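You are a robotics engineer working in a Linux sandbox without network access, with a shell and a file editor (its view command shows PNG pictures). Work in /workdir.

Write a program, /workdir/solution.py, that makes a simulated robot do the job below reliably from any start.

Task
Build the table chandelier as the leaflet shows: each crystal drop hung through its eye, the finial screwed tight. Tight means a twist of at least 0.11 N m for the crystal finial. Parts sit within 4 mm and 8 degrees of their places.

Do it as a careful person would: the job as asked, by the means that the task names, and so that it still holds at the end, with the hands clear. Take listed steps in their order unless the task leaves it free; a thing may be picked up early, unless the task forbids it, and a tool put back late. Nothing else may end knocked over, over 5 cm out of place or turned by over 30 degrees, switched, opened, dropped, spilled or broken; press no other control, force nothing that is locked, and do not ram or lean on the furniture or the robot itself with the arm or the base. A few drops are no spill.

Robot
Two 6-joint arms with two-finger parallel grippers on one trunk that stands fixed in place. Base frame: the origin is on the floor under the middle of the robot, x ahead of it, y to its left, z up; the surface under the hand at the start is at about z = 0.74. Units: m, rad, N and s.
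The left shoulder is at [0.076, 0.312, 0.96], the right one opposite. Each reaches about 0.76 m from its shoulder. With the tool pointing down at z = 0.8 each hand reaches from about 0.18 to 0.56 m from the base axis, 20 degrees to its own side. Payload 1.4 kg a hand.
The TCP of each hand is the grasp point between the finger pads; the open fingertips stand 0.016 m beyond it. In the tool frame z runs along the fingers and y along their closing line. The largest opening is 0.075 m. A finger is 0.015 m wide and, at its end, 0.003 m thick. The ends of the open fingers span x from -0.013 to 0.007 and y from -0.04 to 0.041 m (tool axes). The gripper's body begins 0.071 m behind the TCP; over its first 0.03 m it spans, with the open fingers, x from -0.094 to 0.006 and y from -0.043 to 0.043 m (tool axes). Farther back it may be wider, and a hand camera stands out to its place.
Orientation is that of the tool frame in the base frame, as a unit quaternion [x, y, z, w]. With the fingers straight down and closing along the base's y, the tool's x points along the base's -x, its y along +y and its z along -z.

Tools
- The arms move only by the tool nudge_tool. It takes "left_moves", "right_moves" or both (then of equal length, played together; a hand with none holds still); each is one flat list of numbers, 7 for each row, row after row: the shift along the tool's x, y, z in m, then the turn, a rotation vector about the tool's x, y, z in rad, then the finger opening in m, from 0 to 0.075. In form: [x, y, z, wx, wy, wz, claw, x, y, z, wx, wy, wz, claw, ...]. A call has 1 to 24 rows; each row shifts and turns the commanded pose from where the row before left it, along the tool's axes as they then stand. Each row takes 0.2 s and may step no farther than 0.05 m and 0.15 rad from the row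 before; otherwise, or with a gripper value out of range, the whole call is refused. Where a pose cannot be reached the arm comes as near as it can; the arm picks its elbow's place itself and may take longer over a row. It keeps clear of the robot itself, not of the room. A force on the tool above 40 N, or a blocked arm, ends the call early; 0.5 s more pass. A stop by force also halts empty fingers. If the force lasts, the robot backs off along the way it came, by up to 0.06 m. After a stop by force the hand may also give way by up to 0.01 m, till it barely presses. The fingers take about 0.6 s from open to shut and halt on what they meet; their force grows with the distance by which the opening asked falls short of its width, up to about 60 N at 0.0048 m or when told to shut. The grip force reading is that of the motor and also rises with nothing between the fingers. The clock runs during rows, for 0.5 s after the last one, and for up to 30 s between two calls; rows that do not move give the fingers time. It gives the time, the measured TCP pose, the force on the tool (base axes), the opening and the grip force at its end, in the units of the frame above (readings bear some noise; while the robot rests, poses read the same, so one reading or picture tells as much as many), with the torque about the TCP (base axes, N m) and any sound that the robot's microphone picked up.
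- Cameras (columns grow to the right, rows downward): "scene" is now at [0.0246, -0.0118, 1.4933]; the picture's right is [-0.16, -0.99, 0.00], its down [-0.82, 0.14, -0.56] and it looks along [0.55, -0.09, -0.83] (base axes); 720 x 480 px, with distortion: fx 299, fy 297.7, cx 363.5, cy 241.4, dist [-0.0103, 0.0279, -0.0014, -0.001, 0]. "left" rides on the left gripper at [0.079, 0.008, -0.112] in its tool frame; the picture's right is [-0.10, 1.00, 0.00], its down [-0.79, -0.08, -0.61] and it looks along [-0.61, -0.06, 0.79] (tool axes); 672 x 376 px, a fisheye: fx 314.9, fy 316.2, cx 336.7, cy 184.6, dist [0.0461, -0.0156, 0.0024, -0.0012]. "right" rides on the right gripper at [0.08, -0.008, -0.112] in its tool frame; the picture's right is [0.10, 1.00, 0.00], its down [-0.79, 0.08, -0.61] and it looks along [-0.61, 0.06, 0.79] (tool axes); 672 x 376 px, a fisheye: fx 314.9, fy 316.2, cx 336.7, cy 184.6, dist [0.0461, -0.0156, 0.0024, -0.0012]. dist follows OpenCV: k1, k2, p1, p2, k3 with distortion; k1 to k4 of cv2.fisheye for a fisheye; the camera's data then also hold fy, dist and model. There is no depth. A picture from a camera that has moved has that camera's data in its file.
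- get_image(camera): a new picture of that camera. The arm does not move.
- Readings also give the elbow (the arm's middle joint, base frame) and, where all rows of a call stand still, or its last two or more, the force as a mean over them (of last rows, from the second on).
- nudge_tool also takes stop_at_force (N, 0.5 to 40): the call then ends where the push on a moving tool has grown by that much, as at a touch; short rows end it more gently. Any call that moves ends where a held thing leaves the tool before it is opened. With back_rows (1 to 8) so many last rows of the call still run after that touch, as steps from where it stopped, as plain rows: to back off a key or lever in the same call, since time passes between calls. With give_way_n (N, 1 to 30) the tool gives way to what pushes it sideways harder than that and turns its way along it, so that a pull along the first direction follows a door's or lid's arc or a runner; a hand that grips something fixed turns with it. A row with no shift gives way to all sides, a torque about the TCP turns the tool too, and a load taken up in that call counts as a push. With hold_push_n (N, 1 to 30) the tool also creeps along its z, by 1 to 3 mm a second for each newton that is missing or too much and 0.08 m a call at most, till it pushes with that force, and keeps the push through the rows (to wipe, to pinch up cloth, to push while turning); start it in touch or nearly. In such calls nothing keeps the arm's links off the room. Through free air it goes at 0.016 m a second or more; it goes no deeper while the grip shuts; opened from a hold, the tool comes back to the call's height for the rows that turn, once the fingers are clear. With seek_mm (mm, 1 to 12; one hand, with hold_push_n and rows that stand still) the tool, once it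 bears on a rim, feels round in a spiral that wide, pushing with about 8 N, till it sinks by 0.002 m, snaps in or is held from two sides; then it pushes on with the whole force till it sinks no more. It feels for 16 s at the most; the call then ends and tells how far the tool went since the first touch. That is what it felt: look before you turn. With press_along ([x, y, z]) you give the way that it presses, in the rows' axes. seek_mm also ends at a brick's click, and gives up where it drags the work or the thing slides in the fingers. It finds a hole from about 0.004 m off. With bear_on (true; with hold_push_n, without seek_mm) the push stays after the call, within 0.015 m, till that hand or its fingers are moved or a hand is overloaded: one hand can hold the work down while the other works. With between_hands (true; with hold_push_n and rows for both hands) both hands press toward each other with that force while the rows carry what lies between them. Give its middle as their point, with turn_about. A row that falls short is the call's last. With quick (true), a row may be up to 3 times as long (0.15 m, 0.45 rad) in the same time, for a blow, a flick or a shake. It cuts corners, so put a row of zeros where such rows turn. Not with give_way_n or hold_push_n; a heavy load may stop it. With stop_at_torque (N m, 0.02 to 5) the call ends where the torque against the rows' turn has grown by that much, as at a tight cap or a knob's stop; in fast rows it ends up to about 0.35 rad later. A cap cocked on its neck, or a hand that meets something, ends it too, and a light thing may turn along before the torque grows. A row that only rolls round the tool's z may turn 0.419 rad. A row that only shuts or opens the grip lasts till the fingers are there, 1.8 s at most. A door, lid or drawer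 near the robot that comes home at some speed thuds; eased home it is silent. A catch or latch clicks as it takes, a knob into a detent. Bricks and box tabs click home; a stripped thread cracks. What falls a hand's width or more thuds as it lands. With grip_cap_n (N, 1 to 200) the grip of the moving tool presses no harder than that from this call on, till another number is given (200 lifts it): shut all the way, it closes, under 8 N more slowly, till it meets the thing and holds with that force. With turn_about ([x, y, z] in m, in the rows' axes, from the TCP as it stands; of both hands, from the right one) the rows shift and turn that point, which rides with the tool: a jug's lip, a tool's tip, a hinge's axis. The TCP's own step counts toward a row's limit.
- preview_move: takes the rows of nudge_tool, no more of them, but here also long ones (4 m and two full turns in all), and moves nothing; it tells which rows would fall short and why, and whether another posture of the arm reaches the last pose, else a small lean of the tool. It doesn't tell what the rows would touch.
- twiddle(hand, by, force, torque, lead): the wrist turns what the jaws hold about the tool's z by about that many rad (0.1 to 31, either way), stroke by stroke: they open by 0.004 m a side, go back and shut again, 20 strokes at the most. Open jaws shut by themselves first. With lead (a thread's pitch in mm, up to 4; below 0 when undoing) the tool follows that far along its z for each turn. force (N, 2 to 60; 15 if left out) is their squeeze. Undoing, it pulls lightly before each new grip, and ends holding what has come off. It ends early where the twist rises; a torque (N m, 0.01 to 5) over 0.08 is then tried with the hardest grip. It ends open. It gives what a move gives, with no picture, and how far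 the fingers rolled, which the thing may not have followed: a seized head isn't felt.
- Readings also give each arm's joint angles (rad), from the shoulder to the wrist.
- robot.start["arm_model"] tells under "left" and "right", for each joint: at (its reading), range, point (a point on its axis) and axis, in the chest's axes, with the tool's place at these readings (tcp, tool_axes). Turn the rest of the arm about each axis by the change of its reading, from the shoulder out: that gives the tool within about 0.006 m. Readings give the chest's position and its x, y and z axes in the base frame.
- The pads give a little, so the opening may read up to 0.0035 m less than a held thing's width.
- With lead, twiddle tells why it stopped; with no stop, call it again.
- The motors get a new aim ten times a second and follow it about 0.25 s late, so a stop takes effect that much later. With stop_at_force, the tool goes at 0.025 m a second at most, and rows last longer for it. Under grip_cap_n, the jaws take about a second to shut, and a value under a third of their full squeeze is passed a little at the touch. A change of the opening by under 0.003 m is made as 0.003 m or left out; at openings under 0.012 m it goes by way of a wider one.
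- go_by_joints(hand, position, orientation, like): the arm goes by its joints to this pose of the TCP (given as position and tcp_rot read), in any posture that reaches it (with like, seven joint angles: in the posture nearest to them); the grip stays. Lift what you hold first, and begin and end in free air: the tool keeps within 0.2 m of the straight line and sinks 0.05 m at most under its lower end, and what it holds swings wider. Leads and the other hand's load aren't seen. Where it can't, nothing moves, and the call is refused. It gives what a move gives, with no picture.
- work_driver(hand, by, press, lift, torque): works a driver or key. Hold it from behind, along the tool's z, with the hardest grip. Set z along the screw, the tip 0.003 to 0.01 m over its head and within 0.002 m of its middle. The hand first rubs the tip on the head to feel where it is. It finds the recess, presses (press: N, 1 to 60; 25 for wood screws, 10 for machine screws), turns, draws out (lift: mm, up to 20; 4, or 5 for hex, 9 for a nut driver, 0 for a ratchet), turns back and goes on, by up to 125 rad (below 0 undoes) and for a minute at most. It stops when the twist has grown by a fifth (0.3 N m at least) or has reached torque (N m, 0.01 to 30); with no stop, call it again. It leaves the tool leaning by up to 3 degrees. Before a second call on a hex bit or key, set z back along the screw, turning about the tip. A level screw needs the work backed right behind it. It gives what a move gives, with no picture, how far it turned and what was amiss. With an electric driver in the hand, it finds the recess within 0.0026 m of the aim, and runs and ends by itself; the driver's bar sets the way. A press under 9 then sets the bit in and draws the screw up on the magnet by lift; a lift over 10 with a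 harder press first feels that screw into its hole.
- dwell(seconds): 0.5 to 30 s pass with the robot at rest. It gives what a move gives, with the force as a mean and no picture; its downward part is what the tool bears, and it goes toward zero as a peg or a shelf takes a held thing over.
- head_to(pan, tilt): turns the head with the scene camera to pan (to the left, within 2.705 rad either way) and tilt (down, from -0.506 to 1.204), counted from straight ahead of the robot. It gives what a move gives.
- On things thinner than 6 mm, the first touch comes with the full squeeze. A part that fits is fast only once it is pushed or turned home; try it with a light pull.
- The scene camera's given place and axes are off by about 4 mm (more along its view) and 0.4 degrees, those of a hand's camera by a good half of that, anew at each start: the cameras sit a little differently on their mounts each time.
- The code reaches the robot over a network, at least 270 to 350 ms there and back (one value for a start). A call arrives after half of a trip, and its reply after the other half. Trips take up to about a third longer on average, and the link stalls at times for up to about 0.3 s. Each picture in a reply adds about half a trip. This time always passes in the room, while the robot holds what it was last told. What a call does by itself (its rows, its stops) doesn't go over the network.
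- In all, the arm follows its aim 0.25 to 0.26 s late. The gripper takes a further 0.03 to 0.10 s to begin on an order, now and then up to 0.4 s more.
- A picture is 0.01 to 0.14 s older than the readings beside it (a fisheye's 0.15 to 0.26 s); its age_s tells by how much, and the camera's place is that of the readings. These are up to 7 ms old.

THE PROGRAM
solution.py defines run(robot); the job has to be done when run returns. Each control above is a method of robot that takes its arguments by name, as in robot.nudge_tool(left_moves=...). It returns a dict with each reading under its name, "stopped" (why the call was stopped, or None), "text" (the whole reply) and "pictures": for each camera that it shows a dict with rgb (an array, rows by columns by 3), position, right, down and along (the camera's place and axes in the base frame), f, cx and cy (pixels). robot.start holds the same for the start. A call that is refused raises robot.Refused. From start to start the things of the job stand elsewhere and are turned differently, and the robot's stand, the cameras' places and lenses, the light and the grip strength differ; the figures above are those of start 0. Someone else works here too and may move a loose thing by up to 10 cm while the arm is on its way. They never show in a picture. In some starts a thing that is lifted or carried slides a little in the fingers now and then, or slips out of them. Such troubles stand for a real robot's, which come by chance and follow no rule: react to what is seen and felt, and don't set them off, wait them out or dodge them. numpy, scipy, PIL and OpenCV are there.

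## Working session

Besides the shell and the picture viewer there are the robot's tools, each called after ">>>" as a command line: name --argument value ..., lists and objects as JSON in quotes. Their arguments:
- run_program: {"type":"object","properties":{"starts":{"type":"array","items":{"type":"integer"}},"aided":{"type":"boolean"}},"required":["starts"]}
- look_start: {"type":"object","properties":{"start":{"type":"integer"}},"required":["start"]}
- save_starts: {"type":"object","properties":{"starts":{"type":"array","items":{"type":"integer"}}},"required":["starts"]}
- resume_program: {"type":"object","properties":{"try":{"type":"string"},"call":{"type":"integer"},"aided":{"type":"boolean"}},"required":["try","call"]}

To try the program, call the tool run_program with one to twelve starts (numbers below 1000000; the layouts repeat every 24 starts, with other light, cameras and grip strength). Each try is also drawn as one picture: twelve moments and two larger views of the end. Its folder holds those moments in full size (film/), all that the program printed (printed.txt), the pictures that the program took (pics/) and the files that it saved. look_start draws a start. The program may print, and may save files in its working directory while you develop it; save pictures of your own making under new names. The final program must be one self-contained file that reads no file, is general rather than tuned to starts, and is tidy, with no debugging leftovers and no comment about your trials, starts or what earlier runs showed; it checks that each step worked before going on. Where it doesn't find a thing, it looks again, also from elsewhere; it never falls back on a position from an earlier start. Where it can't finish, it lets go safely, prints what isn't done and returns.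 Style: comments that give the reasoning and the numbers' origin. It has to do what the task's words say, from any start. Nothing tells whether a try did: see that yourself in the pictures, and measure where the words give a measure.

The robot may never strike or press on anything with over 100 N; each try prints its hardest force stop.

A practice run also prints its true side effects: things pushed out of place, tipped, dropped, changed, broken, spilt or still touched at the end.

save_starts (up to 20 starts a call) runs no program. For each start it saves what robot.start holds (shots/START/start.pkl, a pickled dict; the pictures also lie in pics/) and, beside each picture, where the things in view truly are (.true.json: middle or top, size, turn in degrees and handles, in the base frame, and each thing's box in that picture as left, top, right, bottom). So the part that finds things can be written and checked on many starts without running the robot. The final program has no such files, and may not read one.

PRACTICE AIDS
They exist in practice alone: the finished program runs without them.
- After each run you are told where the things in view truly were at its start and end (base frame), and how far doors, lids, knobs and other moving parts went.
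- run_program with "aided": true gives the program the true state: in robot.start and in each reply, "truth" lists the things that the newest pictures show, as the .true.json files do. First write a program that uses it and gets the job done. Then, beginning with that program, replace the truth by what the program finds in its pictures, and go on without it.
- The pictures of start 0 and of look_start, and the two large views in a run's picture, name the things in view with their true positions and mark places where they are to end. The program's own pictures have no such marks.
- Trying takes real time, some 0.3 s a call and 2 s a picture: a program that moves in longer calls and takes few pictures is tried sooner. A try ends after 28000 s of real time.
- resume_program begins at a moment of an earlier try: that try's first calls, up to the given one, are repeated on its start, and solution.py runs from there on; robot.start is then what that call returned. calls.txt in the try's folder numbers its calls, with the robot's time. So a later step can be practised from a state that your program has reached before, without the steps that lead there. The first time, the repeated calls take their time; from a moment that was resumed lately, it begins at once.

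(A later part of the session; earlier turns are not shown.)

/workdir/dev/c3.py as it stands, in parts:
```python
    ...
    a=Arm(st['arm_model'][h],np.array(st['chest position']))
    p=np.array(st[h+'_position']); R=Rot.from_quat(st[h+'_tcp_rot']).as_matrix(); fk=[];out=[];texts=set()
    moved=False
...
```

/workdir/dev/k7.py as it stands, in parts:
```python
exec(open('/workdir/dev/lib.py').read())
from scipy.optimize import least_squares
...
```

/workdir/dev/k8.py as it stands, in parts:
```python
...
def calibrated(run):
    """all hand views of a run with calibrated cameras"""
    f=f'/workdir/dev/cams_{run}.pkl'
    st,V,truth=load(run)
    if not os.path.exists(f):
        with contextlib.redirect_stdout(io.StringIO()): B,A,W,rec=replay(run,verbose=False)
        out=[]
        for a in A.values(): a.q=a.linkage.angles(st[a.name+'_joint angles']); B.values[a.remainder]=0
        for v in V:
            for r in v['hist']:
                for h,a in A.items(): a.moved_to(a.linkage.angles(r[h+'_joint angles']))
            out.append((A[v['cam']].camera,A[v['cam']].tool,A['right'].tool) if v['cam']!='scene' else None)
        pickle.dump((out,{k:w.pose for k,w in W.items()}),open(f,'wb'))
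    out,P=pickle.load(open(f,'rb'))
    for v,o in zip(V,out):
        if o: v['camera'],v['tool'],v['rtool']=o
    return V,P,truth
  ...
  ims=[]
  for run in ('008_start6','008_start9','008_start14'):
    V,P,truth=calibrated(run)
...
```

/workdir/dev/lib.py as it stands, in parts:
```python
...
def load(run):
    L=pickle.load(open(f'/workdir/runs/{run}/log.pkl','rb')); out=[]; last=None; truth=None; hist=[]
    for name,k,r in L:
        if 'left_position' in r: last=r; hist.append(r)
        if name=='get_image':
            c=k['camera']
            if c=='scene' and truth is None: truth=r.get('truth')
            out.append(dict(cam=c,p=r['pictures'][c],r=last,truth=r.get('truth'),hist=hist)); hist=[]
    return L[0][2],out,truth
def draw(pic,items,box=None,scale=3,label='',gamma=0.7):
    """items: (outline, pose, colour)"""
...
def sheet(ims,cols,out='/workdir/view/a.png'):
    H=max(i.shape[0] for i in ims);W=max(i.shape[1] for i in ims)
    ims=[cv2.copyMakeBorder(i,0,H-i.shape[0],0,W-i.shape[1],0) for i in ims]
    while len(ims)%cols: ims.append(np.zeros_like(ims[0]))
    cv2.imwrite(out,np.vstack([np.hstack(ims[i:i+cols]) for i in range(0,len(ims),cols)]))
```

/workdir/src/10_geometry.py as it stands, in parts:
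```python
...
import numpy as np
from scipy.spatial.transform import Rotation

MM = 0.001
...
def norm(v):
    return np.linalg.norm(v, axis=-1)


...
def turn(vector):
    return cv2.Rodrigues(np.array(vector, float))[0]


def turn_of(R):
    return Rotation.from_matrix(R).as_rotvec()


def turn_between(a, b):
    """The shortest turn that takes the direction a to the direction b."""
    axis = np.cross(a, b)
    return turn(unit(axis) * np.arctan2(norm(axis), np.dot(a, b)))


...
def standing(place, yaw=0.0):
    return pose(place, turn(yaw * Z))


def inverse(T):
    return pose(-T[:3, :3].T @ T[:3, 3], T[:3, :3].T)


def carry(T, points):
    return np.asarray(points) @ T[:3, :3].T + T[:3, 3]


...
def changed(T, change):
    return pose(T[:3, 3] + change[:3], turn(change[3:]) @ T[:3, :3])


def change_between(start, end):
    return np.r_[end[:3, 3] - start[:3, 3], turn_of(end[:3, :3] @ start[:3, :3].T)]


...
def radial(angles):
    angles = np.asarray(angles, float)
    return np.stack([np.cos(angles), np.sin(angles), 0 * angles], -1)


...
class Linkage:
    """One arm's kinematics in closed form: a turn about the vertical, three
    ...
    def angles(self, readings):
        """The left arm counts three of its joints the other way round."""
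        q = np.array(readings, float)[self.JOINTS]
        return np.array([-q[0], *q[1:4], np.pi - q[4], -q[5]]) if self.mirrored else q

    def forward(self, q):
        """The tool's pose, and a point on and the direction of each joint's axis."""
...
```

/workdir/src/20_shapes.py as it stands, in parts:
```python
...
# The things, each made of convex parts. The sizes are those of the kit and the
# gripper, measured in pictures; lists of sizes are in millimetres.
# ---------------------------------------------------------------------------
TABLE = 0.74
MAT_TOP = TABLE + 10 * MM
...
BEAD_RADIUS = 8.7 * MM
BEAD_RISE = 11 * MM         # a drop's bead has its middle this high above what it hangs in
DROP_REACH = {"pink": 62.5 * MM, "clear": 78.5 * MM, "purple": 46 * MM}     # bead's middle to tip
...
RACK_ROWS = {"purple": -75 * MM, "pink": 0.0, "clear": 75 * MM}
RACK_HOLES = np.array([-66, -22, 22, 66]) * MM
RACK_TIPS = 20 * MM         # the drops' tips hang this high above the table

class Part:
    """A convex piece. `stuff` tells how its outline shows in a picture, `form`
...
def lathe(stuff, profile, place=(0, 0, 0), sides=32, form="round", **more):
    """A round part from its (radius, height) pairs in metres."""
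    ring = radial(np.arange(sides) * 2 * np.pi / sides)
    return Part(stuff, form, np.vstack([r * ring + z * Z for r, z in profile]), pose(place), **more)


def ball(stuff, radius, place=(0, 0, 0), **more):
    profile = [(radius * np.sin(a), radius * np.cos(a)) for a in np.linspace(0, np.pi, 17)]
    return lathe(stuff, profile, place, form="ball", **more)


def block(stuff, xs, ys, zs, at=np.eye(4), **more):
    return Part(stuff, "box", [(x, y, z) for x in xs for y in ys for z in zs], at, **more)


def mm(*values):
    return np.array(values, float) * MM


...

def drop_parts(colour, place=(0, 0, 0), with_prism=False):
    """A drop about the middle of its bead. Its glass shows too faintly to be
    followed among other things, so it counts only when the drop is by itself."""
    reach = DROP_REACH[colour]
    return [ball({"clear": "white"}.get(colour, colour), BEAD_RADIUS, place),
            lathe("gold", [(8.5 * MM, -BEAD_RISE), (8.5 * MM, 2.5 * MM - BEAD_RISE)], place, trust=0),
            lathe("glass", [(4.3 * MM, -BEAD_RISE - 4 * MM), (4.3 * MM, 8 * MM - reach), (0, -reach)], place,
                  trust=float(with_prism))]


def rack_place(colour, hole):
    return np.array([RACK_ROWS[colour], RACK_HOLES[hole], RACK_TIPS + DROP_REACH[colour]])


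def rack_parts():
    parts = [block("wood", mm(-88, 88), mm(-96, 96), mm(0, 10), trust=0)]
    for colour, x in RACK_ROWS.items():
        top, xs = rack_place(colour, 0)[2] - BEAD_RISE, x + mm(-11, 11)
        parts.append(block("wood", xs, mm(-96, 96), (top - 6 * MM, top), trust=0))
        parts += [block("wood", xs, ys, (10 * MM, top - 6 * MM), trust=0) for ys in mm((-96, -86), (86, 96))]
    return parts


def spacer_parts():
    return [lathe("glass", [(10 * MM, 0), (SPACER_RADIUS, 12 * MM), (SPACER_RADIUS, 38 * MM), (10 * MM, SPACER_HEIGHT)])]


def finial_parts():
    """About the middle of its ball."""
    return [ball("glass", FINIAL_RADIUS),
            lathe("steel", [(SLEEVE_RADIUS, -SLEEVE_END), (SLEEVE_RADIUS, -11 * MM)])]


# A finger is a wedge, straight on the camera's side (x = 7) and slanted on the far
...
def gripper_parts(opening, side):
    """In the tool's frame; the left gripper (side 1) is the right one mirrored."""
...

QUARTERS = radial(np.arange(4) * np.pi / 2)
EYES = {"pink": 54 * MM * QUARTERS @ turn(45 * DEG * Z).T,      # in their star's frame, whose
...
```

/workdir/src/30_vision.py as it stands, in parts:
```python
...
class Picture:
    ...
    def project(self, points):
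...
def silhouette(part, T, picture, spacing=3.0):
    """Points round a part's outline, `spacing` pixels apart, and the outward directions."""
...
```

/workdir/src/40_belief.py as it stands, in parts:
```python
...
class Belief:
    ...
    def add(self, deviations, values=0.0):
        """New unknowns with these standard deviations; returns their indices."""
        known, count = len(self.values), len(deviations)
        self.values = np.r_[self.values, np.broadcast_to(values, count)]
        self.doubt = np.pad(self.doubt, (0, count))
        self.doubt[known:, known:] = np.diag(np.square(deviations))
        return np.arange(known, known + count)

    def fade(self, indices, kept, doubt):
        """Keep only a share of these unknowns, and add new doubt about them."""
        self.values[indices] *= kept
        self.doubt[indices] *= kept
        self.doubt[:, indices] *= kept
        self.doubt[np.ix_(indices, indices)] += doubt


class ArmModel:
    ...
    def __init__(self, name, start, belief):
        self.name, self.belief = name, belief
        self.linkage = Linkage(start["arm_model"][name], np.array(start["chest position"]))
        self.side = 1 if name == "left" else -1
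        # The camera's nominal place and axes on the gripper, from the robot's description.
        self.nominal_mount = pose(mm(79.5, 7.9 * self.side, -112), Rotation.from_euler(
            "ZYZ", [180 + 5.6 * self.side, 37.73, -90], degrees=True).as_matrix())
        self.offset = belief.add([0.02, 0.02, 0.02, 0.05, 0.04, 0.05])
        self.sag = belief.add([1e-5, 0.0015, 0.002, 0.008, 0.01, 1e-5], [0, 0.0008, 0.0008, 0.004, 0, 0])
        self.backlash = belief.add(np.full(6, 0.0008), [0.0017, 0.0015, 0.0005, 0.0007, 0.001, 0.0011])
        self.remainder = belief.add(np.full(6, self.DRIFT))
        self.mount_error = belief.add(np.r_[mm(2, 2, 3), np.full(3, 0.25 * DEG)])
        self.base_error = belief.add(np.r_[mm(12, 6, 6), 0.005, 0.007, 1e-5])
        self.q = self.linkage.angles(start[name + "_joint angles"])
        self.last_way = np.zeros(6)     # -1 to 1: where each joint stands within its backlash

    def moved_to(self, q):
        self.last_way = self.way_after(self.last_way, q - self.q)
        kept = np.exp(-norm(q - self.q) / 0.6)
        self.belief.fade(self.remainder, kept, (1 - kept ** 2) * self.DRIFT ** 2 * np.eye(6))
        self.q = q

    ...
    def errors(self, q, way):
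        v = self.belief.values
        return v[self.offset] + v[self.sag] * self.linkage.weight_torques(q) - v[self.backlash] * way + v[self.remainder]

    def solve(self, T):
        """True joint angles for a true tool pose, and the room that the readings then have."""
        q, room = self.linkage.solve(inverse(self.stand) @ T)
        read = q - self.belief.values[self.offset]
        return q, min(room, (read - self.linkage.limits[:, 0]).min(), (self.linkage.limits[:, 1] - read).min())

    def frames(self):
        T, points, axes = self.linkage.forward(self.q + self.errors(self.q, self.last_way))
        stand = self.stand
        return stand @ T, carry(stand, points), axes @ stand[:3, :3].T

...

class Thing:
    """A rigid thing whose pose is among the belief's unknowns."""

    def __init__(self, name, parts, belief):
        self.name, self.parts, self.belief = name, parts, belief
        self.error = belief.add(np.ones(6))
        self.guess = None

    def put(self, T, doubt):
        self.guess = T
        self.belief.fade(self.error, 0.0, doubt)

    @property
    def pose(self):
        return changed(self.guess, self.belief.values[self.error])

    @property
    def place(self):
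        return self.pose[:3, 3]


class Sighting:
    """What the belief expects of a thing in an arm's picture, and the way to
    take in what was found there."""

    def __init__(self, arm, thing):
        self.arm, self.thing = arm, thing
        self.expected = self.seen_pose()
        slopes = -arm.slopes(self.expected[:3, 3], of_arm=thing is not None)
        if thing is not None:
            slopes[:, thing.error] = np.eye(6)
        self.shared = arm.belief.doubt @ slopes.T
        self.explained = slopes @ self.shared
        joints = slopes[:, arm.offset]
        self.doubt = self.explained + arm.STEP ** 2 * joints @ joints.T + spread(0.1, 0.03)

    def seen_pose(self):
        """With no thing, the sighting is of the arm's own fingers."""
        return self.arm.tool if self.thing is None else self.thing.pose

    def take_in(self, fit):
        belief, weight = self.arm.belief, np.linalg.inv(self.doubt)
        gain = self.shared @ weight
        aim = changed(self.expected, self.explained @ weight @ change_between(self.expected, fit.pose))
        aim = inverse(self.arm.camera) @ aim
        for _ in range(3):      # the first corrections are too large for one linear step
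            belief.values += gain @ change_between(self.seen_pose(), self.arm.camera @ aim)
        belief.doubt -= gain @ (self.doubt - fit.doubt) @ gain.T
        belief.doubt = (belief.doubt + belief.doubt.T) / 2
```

View /workdir/view/a.png

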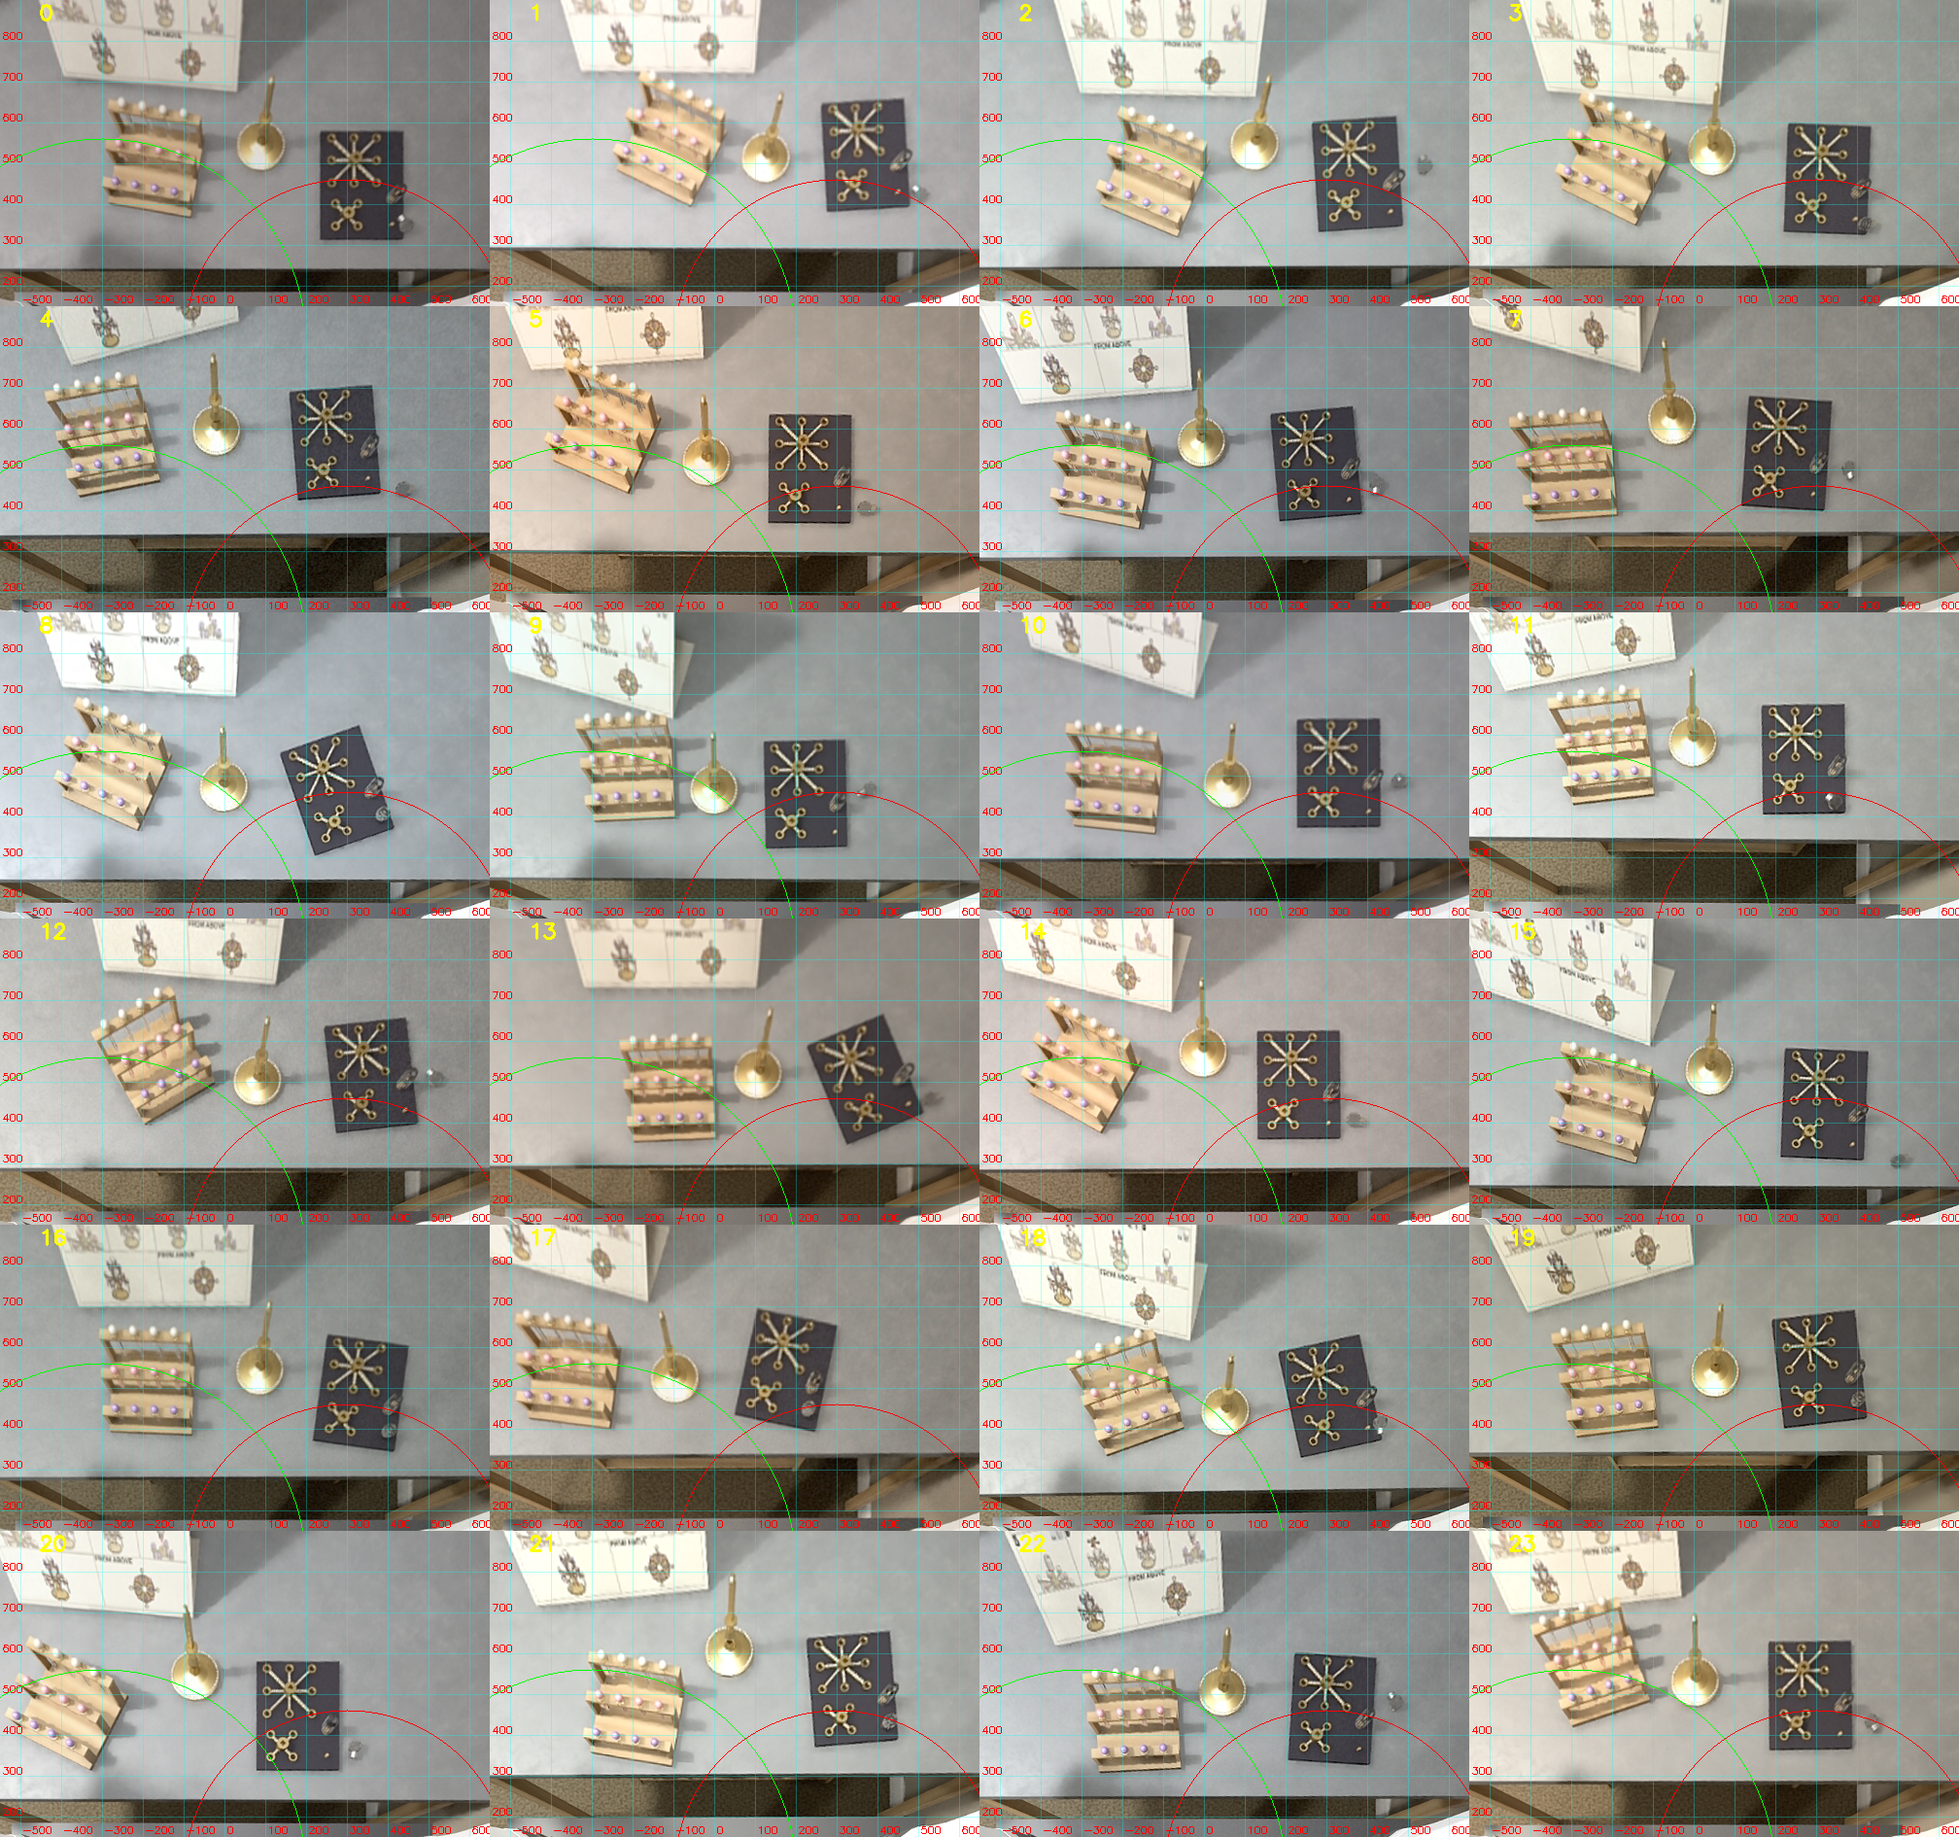

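View /workdir/view/b.png

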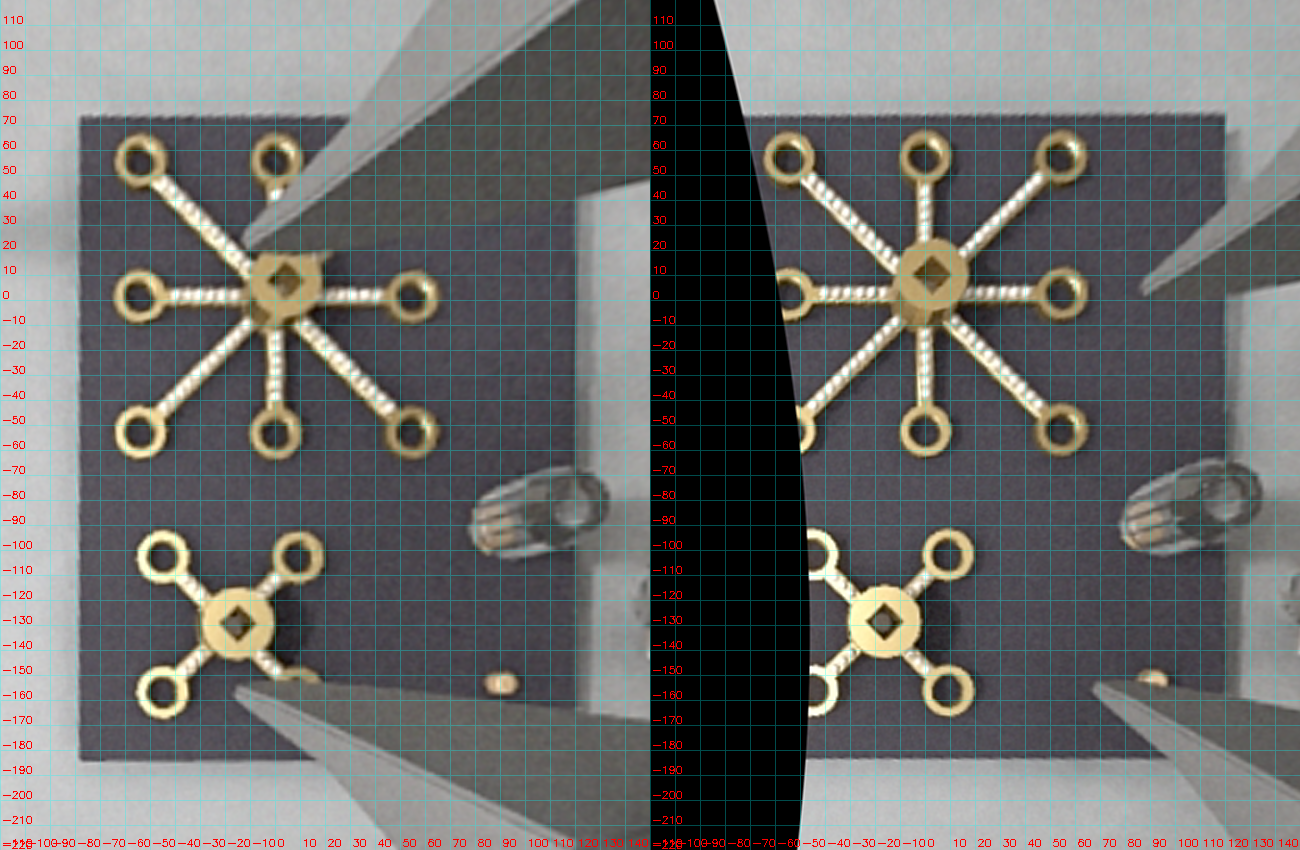

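```bash
cd /workdir && python - <<'EOF'
s=open('src/20_shapes.py').read()
a=s.index("def drop_parts"); b=s.index("def rack_place")
s=s[:a]+'''def drop_parts(colour, place=(0, 0, 0), with_prism=False):
    """A drop about the middle of its bead. Its glass shows too faintly to be
    followed among other things, so it counts only when the drop is by itself."""
    reach = DROP_REACH[colour]
    return [ball({"clear": "white"}.get(colour, colour), BEAD_RADIUS, place),
            lathe("gold", [(8.8 * MM, -BEAD_RISE), (8.8 * MM, 2.5 * MM - BEAD_RISE)], place, trust=0),
            lathe("glass", [(4.5 * MM, -BEAD_RISE - 2 * MM), (5.5 * MM, 13 * MM - reach), (0, -reach)], place,
                  trust=float(with_prism))]


'''+s[b:]
a=s.index("def rack_parts"); b=s.index("def spacer_parts")
s=s[:a]+'''def rack_parts():
    parts = [block("wood", mm(-100, 100), mm(-100, 100), mm(0, 10), trust=0)]
    for colour, x in RACK_ROWS.items():
        top, xs = rack_place(colour, 0)[2] - BEAD_RISE, x + mm(-11, 11)
        parts.append(block("wood", xs, mm(-100, 100), (top - 6 * MM, top), trust=0))
        parts += [block("wood", xs, ys, (10 * MM, top - 6 * MM), trust=0) for ys in mm((-100, -92), (92, 100))]
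    return parts


def mat_parts():
    return [block("dark", mm(-130, 130), mm(-100, 100), (0, MAT_TOP - TABLE))]


def leaflet_parts():
    """A sheet that leans back from its lower edge, and the room of the prop behind it."""
    return [block("white", mm(0, 2), mm(-210, 210), mm(0, 297), pose(R=turn(LEAFLET_LEAN * Y)))]


'''+s[b:]
s=s.replace("RACK_TIPS = 20 * MM ","LEAFLET_LEAN = 20 * DEG\nRACK_TIPS = 20 * MM ")
open('src/20_shapes.py','w').write(s)
EOF
cat > dev/k13.py <<'EOF'
exec(open('/workdir/dev/k8.py').read().split("if __name__=='__main__':\n  ims")[0])
from scipy.optimize import least_squares
# leaflet corners from the white blob of scene pictures
res=[]
for k in (0,2,4,6,8,10,12,16,19,21):
    st,V,truth=load(('006_start%d' if k<12 else '007_start%d')%k)
    pic=Picture([v for v in V if v['cam']=='scene'][0]['p'])
    g=pic.rgb.min(2); t=np.percentile(g[:240,150:420],90)*0.82
    m=cv2.morphologyEx((g>t).astype(np.uint8),cv2.MORPH_CLOSE,np.ones((5,5),np.uint8)); m=cv2.morphologyEx(m,cv2.MORPH_OPEN,np.ones((5,5),np.uint8))
    cs=cv2.findContours(m,cv2.RETR_EXTERNAL,cv2.CHAIN_APPROX_NONE)[0]
    c=[c for c in cs if cv2.pointPolygonTest(c,tuple(pic.project(np.array([0.78,0.22,0.9])).tolist()),False)>0]
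    if not c: continue
    P=c[0][:,0].astype(float); C=np.array([P[np.argmax(P@d)] for d in ([-1,1],[1,1],[1,-1],[-1,-1])])
    def f(x):
        T=standing((x[0],x[1],0.742),x[2])@pose(R=turn(x[3]*Y))
        return (pic.project(carry(T,[[0,x[4],0],[0,-x[4],0],[0,-x[4],x[5]],[0,x[4],x[5]]]))-C).ravel()
    r=least_squares(f,[0.7,0.2,0,0.3,0.2,0.3]); print(k,r.x*[1,1,57.3,57.3,1e3,1e3],np.abs(r.fun).max())
EOF
python dev/k13.py; python - <<'EOF'
exec(open('/workdir/dev/lib.py').read())
st,V,truth=load('008_start6')
for h in ('left','right'):
    L=Linkage(st['arm_model'][h],np.array(st['chest position'])); print(L.limits.T,L.links,L.tcp,L.base)
    e=[]
    for v in V:
        r=v['r']; T=L.forward(L.angles(r[h+'_joint angles']))[0]; e.append(change_between(T,pose(r[h+'_position'],Rotation.from_quat(r[h+'_tcp_rot']).as_matrix())))
    print(np.mean(e,0)*1e3,np.std(e,0)*1e3)
print({k:v for k,v in V[5]['r'].items() if k!='pictures'})
EOF
```

```text
0 [  0.7    0.19  -5.61  31.01 211.03 299.93] 0.5224787961888069
2 [  0.67   0.09  -1.54  31.28 214.34 300.86] 0.7294345458428495
4 [  0.81   0.17  13.69  33.12 210.23 299.75] 0.682863733960005
6 [  0.68   0.24   4.44  33.4  208.48 297.66] 0.6816463589146338
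8 [  0.71   0.19  -3.21  32.3  211.83 299.43] 0.5807668908391292
10 [  0.76   0.23 -16.86  30.89 207.41 294.82] 0.19099945621280767
12 [  0.76   0.09  -4.69  31.55 210.17 294.39] 0.7200533050141189
16 [  0.7    0.15  -0.28  32.19 208.65 295.22] 0.1417771609465035
19 [  0.75   0.21  15.03  31.47 210.76 296.98] 0.4666571644469286
21 [  0.74   0.23   4.94  31.99 211.94 297.29] 0.610179447162821
[[-3.02 -1.54  0.03 -1.54  0.03 -2.06]
 [ 2.58  2.06  3.05  1.54  3.11  2.06]] [0.  +0.02j 0.26-0.j   0.24-0.06j 0.07-0.j  ] [0.04 0.   0.17] [0.06 0.3  0.96]
[-0.2  -0.08 -0.02  0.02 -0.05  0.17] [0.19 0.2  0.26 0.96 1.25 0.98]
[[-2.58 -1.54  0.03 -1.54  0.03 -2.06]
 [ 3.02  2.06  3.05  1.54  3.11  2.06]] [0.  +0.02j 0.26-0.j   0.25-0.06j 0.07+0.j  ] [0.04 0.   0.17] [ 0.06 -0.3   0.96]
[-0.29 -0.1  -0.02  0.49  0.24 -0.29] [0.23 0.25 0.26 0.88 1.18 1.12]
{'stopped': None, 'text': 't: 33.3\nleft_position: [0.2183, 0.5302, 1.0003]\nleft_tcp_rot: [-0.384, 0.923, 0.005, 0.003]\nleft_wrist_force: [-2.5, -1.7, -1.1]\nleft_mean force: [-1.64, -2.11, -1.19]\nleft_torque: [0.06, -0.01, 0.02]\nleft_gripper_width: 0.0751\nleft_gripper_force: 0.1\nleft_joint angles: [-0.941, 0.185, 0.0, 1.539, 1.405, 1.576, -0.154]\nleft_elbow: [0.0997, 0.3559, 1.2191]\nright_position: [0.438, -0.2575, 0.8825]\nright_tcp_rot: [-0.066, 0.997, 0.007, 0.048]\nright_wrist_force: [-6.7, -1.9, -1.8]\nright_mean force: [-5.75, -0.87, -0.84]\nright_torque: [0.04, -0.09, 0.02]\nright_gripper_width: 0.0751\nright_gripper_force: 0.1\nright_joint angles: [0.11, 0.541, 0.0, 1.511, 0.993, 1.562, -0.021]\nright_elbow: [0.2149, -0.2829, 1.186]\nchest position: [0.0002, 0.0001, 0.96]\nchest axes: [[1.0, 0.0, 0.0], [0.0, 1.0, 0.0], [0.0, 0.0, 1.0]]\nhead pan, tilt: [-0.099, 0.948]', 't': 33.3, 'left_position': [0.2183, 0.5302,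 1.0003], 'left_tcp_rot': [-0.384, 0.923, 0.005, 0.003], 'left_wrist_force': [-2.5, -1.7, -1.1], 'left_mean force': [-1.64, -2.11, -1.19], 'left_torque': [0.06, -0.01, 0.02], 'left_gripper_width': 0.0751, 'left_gripper_force': 0.1, 'left_joint angles': [-0.941, 0.185, 0.0, 1.539, 1.405, 1.576, -0.154], 'left_elbow': [0.0997, 0.3559, 1.2191], 'right_position': [0.438, -0.2575, 0.8825], 'right_tcp_rot': [-0.066, 0.997, 0.007, 0.048], 'right_wrist_force': [-6.7, -1.9, -1.8], 'right_mean force': [-5.75, -0.87, -0.84], 'right_torque': [0.04, -0.09, 0.02], 'right_gripper_width': 0.0751, 'right_gripper_force': 0.1, 'right_joint angles': [0.11, 0.541, 0.0, 1.511, 0.993, 1.562, -0.021], 'right_elbow': [0.2149, -0.2829, 1.186], 'chest position': [0.0002, 0.0001, 0.96], 'chest axes': [[1.0, 0.0, 0.0], [0.0, 1.0, 0.0], [0.0, 0.0, 1.0]], 'head pan, tilt': [-0.099, 0.948], 'truth': [{'name': 'chandelier foot', 'centre': [0.572, 0.004, 0.835], 'size': [0.12, 0.12, 0.191], 'yaw': -15.0, 'tilt': 0, 'foot_top_z': [0.74, 0.931]}, {'name': 'large star', 'centre': [0.571, -0.248, 0.759], 'size': [0.172, 0.172, 0.018], 'yaw': -40.0, 'tilt': 0, 'foot_top_z': [0.75, 0.768]}, {'name': 'crystal spacer', 'centre': [0.489, -0.346, 0.775], 'size': [0.029, 0.029, 0.05], 'yaw': -85.0, 'tilt': 0, 'foot_top_z': [0.75, 0.8]}, {'name': 'small star', 'centre': [0.44, -0.241, 0.759], 'size': [0.096, 0.096, 0.018], 'yaw': -40.0, 'tilt': 0, 'foot_top_z': [0.75, 0.768]}, {'name': 'clear crystal drop', 'centre': [0.565, 0.287, 0.804], 'size': [0.018, 0.018, 0.088], 'yaw': -101.0, 'tilt': 0, 'foot_top_z': [0.76, 0.847]}, {'name': 'clear crystal drop', 'centre': [0.557, 0.244, 0.804], 'size': [0.018, 0.018, 0.088], 'yaw': -101.0, 'tilt': 0, 'foot_top_z': [0.76, 0.847]}, {'name': 'clear crystal drop', 'centre': [0.548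, 0.201, 0.804], 'size': [0.018, 0.018, 0.088], 'yaw': -101.0, 'tilt': 0, 'foot_top_z': [0.76, 0.847]}, {'name': 'clear crystal drop', 'centre': [0.54, 0.157, 0.804], 'size': [0.018, 0.018, 0.088], 'yaw': -101.0, 'tilt': 0, 'foot_top_z': [0.76, 0.847]}, {'name': 'pink crystal drop', 'centre': [0.492, 0.301, 0.796], 'size': [0.018, 0.018, 0.072], 'yaw': -101.0, 'tilt': 0, 'foot_top_z': [0.76, 0.831]}, {'name': 'pink crystal drop', 'centre': [0.483, 0.258, 0.796], 'size': [0.018, 0.018, 0.072], 'yaw': -101.0, 'tilt': 0, 'foot_top_z': [0.76, 0.831]}, {'name': 'pink crystal drop', 'centre': [0.475, 0.215, 0.796], 'size': [0.018, 0.018, 0.072], 'yaw': -101.0, 'tilt': 0, 'foot_top_z': [0.76, 0.831]}, {'name': 'pink crystal drop', 'centre': [0.466, 0.172, 0.796], 'size': [0.018, 0.018, 0.072], 'yaw': -101.0, 'tilt': 0, 'foot_top_z': [0.76, 0.831]}, {'name': 'purple crystal drop', 'centre': [0.418, 0.316, 0.788], 'size': [0.018, 0.018, 0.055], 'yaw': -101.0, 'tilt': 0, 'foot_top_z': [0.76, 0.815]}, {'name': 'purple crystal drop', 'centre': [0.41, 0.272, 0.788], 'size': [0.018, 0.018, 0.055], 'yaw': -101.0, 'tilt': 0, 'foot_top_z': [0.76, 0.815]}, {'name': 'purple crystal drop', 'centre': [0.401, 0.229, 0.788], 'size': [0.018, 0.018, 0.055], 'yaw': -101.0, 'tilt': 0, 'foot_top_z': [0.76, 0.815]}, {'name': 'purple crystal drop', 'centre': [0.393, 0.186, 0.788], 'size': [0.018, 0.018, 0.055], 'yaw': -101.0, 'tilt': 0, 'foot_top_z': [0.76, 0.815]}]}
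```

```bash
cd /workdir && sed -i 's/LEAFLET_LEAN = 20 \* DEG/LEAFLET_LEAN = 32 * DEG/; s/    """A sheet that leans back from its lower edge, and the room of the prop behind it."""/    """An A3 sheet that leans back from its lower edge."""/' src/20_shapes.py && python - <<'EOF'
s=open('/workdir/src/40_belief.py').read()
a=s.index("class Thing:"); b=s.index("class Sighting:")
s=s[:a]+'''class Thing:
    """A rigid thing whose pose is among the belief's unknowns."""

    def __init__(self, name, parts, belief, symmetry=2 * np.pi):
        self.name, self.parts, self.belief = name, parts, belief
        self.symmetry = symmetry        # the turn after which it looks the same; 0 if it is round
        self.error = belief.add(np.ones(6))
        self.guess = None               # None while its place is unknown or it is in a hand
        self.base = None                # the thing that it rests on and moves with

    @property
    def pose(self):
        return changed(self.guess, self.belief.values[self.error])

    @property
    def place(self):
        return self.pose[:3, 3]

    def put(self, T, doubt, base=None):
        """Believe it to be at T; on a base it shares that one's doubt besides."""
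        self.guess, self.base = T, base
        self.belief.fade(self.error, 0.0, doubt)
        if base is not None:
            link, known = self.follows(base), self.belief.doubt
            shared = link @ known[base.error]
            known[self.error] += shared
            known[:, self.error] += shared.T
            known[np.ix_(self.error, self.error)] += shared[:, base.error] @ link.T

    def follows(self, base):
        """How its pose changes with that of a base that carries it."""
        return np.block([[np.eye(3), np.cross(np.eye(3), self.place - base.place).T], [np.zeros((3, 3)), np.eye(3)]])

    def shake(self, doubt, riders=()):
        """It may have been moved this much, and its riders with it."""
        things = [self, *riders]
        links = np.vstack([thing.follows(self) for thing in things])
        self.belief.fade(np.concatenate([thing.error for thing in things]), 1.0, links @ doubt @ links.T)


'''+s[b:]
open('/workdir/src/40_belief.py','w').write(s)
EOF
cat > src/50_hand.py <<'EOF'


# ---------------------------------------------------------------------------
# Moving an arm. Its joints are soft and stick, so each is led by as much as its
# friction holds it back, and the readings at the end of each move teach how
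# much that is.
# ---------------------------------------------------------------------------

class Trouble(Exception):
    """A step did not go as planned."""


def surface(parts, spacing):
    """Points all over these parts, about `spacing` apart, their corners included."""
    corners, found = [], []
    for part in parts:
        points = carry(part.at, part.points)
        (corners if len(points) <= 8 else found).append(points)
        for a, b, c in points[ConvexHull(points).simplices]:
            steps = np.linspace(0, 1, int(2 * max(norm(b - a), norm(c - a)) / spacing) + 2)
            u, v = (w[np.add.outer(steps, steps) < 1.0001] for w in np.meshgrid(steps, steps))
            found.append(a + np.outer(u, b - a) + np.outer(v, c - a))
    found = np.vstack(found)
    return np.vstack([*corners, found[np.unique(np.floor(found / spacing), axis=0, return_index=True)[1]]])


def eased(path, lengths, per_row):
    """Rows along a path of joint angles, starting and ending slowly, at most `per_row` of its length each."""
    along = np.r_[0, np.cumsum(lengths)]
    times = np.linspace(0, 1, max(2, int(np.ceil(1.5 * along[-1] / per_row))) + 1)
    return np.transpose([np.interp(along[-1] * times ** 2 * (3 - 2 * times), along, joint) for joint in path.T])


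class Load:
    """A thing in a hand, with its pose in the tool's frame."""

    def __init__(self, thing, grip):
        self.thing, self.grip = thing, grip
        self.points = surface(thing.parts, 6 * MM)
        self.width = None


class Hand(ArmModel):
    OPEN = 0.075
    ROWS = 24               # at most, in one call
    LAG = np.array([0, 0, 0, 0.85, 0.85, 0.85])     # rows by which the wrist's joints trail the others
    FINGER_POINTS = surface(gripper_parts(0, 1)[-3:], 6 * MM)
    BODY_POINTS = surface(gripper_parts(0, 1)[:2] + CAMERA_PARTS, 12 * MM)

    def __init__(self, name, robot, belief):
        super().__init__(name, robot.start, belief)
        self.robot, self.load = robot, None
        self.reply = robot.start
        self.command = self.read_pose()
        self.claw = self.opening
        # In rad: a joint moves once its command is `friction` away from where it stands plus `bias`.
        self.friction = np.array([5, 18, 14, 8, 8, 10]) * 1e-3
        self.bias = np.array([0, -3, -2, 0, 0, 0]) * 1e-3

    @property
    def opening(self):
        return self.reply[self.name + "_gripper_width"]

    @property
    def true_q(self):
        return self.q + self.errors(self.q, self.last_way)

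    def read_pose(self):
        return pose(self.reply[self.name + "_position"], Rotation.from_quat(self.reply[self.name + "_tcp_rot"]).as_matrix())

    def read(self, reply, by_way_of=()):
        """Take in a reply. The readings planned on the way tell which way each joint last went."""
        self.reply = reply
        q = self.linkage.angles(reply[self.name + "_joint angles"])
        for k, planned in enumerate(by_way_of):
            self.moved_to(planned + (q - by_way_of[-1]) * k / len(by_way_of))
        self.moved_to(q)

    def anchor(self):
        """Rows are steps from the commanded pose, which no reading tells. Where it
        is in doubt, it is set anew to where the hand stands."""
        self.command = self.read_pose()
        self.read(self.robot.go_by_joints(hand=self.name, position=self.command[:3, 3].tolist(),
                                          orientation=Rotation.from_matrix(self.command[:3, :3]).as_quat().tolist(),
                                          like=self.reply[self.name + "_joint angles"]))

    def send(self, commands, by_way_of=(), **options):
        """Command these poses, one a row."""
        rows = []
        for T in commands:
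            step = inverse(self.command) @ T
            count = int(max(norm(step[:3, 3]) / 0.048, norm(turn_of(step[:3, :3])) / 0.145)) + 1
            before, change = self.command, change_between(self.command, T)
            for k in range(1, count + 1):
                after = changed(before, change * k / count)
                step, self.command = inverse(self.command) @ after, after
                rows.append([*step[:3, 3], *turn_of(step[:3, :3]), self.claw])
        for first in range(0, len(rows), self.ROWS):
            moves = np.ravel(rows[first:first + self.ROWS]).tolist()
            reply = self.robot.nudge_tool(**{self.name + "_moves": moves}, **options)
            if reply["stopped"]:
                self.read(reply)
                self.anchor()
                raise Trouble(f"the {self.name} arm was stopped: {reply['stopped']}")
        self.read(reply, by_way_of)

    def follow(self, path, learn=True):
        """Go through these true joint angles, one a row, the first being the present ones."""
        path = np.vstack([path, path[-1], path[-1]])
        lash, way, readings, commands = self.last_way, np.zeros(6), [], []
        idle = np.ptp(path, axis=0) < self.STEP
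        for before, q, after in zip(np.vstack([path[0], path]), path, path[1:]):
            # The slack is taken up a row ahead, and a joint that stops stays led the way it went.
            step = np.where(idle, 0, after - q)
            way = np.where(np.abs(step) > 5e-5, np.sign(step), way)
            lash = np.where(way == 0, lash, way)
            readings.append(np.where(idle, self.q, q - self.errors(q, lash)))
            commands.append(readings[-1] + self.bias + self.friction * way + self.LAG * (after - before) / 2)
        # The last row lets up, so that nothing creeps on while a picture is taken.
        commands += [commands[-1], readings[-1] + self.bias]
        self.send([self.linkage.forward(q)[0] for q in commands], readings)
        short = readings[-1] - self.q
        if learn:
            short = np.clip(short, -0.02, 0.02) * np.abs(way)
            self.bias += 0.6 * short
            self.friction = np.clip(self.friction + 0.25 * short * way, 0.002, 0.03)

    def lengths(self, path):
        """Of a path's steps, as the way of the tool plus 0.2 m for each rad that it turns."""
        poses = [self.linkage.forward(q)[0] for q in path]
        changes = np.array([change_between(a, b) for a, b in zip(poses, poses[1:])])
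        return np.hypot(norm(changes[:, :3]), 0.2 * norm(changes[:, 3:])) + 1e-9

    def run(self, path, speed, learn=True):
        """Along a dense path of true joint angles, at up to `speed` m a second."""
        lengths = self.lengths(path)
        # A way too long for one call is gone in pieces that each start and end slowly.
        pieces = int(1.5 * lengths.sum() / (0.2 * speed) / (self.ROWS - 6)) + 1
        ends = np.searchsorted(np.cumsum(lengths), np.arange(1, pieces) * lengths.sum() / pieces) + 1
        for first, last in zip([0, *ends], [*ends, len(lengths)]):
            self.follow(eased(path[first:last + 1], lengths[first:last], 0.2 * speed), learn)

    def line(self, start, end):
        """True joint angles along the straight way between two tool poses, or None if out of reach."""
        change = change_between(start, end)
        count = int(max(norm(change[:3]) / (8 * MM), norm(change[3:]) / 0.05)) + 2
        solved = [self.solve(changed(start, change * share)) for share in np.linspace(0, 1, count)]
        if min(room for _, room in solved[1:]) > 0.02:
            return np.array([q for q, _ in solved])

    def slide(self, T, speed=0.06, learn=True):
        """Go straight to a true pose."""
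        path = self.line(self.tool, T)
        if path is None:
            raise Trouble(f"a pose is out of the {self.name} arm's reach")
        self.run(path, speed, learn)

    def off(self, T):
        """How far the tool is from a pose: its shift, and the turn as a shift 40 mm away."""
        change = change_between(self.tool, T)
        return np.hypot(norm(change[:3]), 0.04 * norm(change[3:]))

    def settle(self, T, within=0.8 * MM, tries=4):
        for _ in range(tries):
            if self.off(T) > within:
                self.slide(T)

    def set_claw(self, opening, force=None):
        self.claw = opening
        self.send([self.command] * (3 if force else 1), **({"grip_cap_n": force} if force else {}))

    def hull(self, opening, with_load=True):
        """Points on the gripper and its load in the tool's frame, and how much room each needs beyond the rest."""
        finger = self.FINGER_POINTS + opening / 2 * Y
        points = [finger, finger * [1, -1, 1], self.BODY_POINTS * [1, self.side, 1]]
        if self.load and with_load:
            points.append(carry(self.load.grip, self.load.points))
        extra = [np.clip(-0.08 * some[:, 2] - 1 * MM, 0, 8 * MM) * (k < 3) for k, some in enumerate(points)]
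        return np.vstack(points), np.concatenate(extra)

    def links(self):
        """The whole arm as an obstacle to the other one: parts in the base frame."""
        T, points, _ = self.frames()
        parts = [Part("dark", "box", part.points, T @ part.at) for part in gripper_parts(self.opening, self.side) + CAMERA_PARTS]
        return parts + [block("dark", mm(-45, 45), mm(-45, 45), (-0.03, norm(b - a) + 0.03), pose(a, turn_between(Z, b - a)))
                        for a, b in zip(points[1:4], points[2:5])]
EOF
python - <<'EOF'
s=open('/workdir/src/20_shapes.py').read()
s=s.replace('''QUARTERS = radial(''','''CAMERA_PARTS = [block("dark", mm(58, 104), mm(-26, 26), mm(-138, -92), trust=0),
                block("dark", mm(-10, 70), mm(-14, 14), mm(-150, -110), trust=0)]

QUARTERS = radial(''')
open('/workdir/src/20_shapes.py','w').write(s)
s=open('/workdir/src/10_geometry.py').read()
s=s.replace("from scipy.spatial.transform","from scipy.spatial import ConvexHull\nfrom scipy.spatial.transform")
open('/workdir/src/10_geometry.py','w').write(s)
EOF
cat > dev/k14.py <<'EOF'
exec(open('/workdir/dev/k8.py').read().split("if __name__=='__main__':\n  ims")[0])
print(len(Hand.FINGER_POINTS),len(Hand.BODY_POINTS))
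ims=[]
V,P,truth=calibrated('008_start6')
for v in V[83:88]:
    pic=Picture(v['p'],v['camera']); w=v['r']['right_gripper_width']
    parts=gripper_parts(w,-1)+CAMERA_PARTS
    pts=np.vstack([silhouette(p,v['rtool'],pic,6)[0] for p in parts])
    ims.append(draw(pic,[(pts,np.eye(4),(0,255,0))],box=(0,0,672,376),scale=1))
sheet(ims,3)
EOF
python dev/k14.py
```

```text
450 602
```

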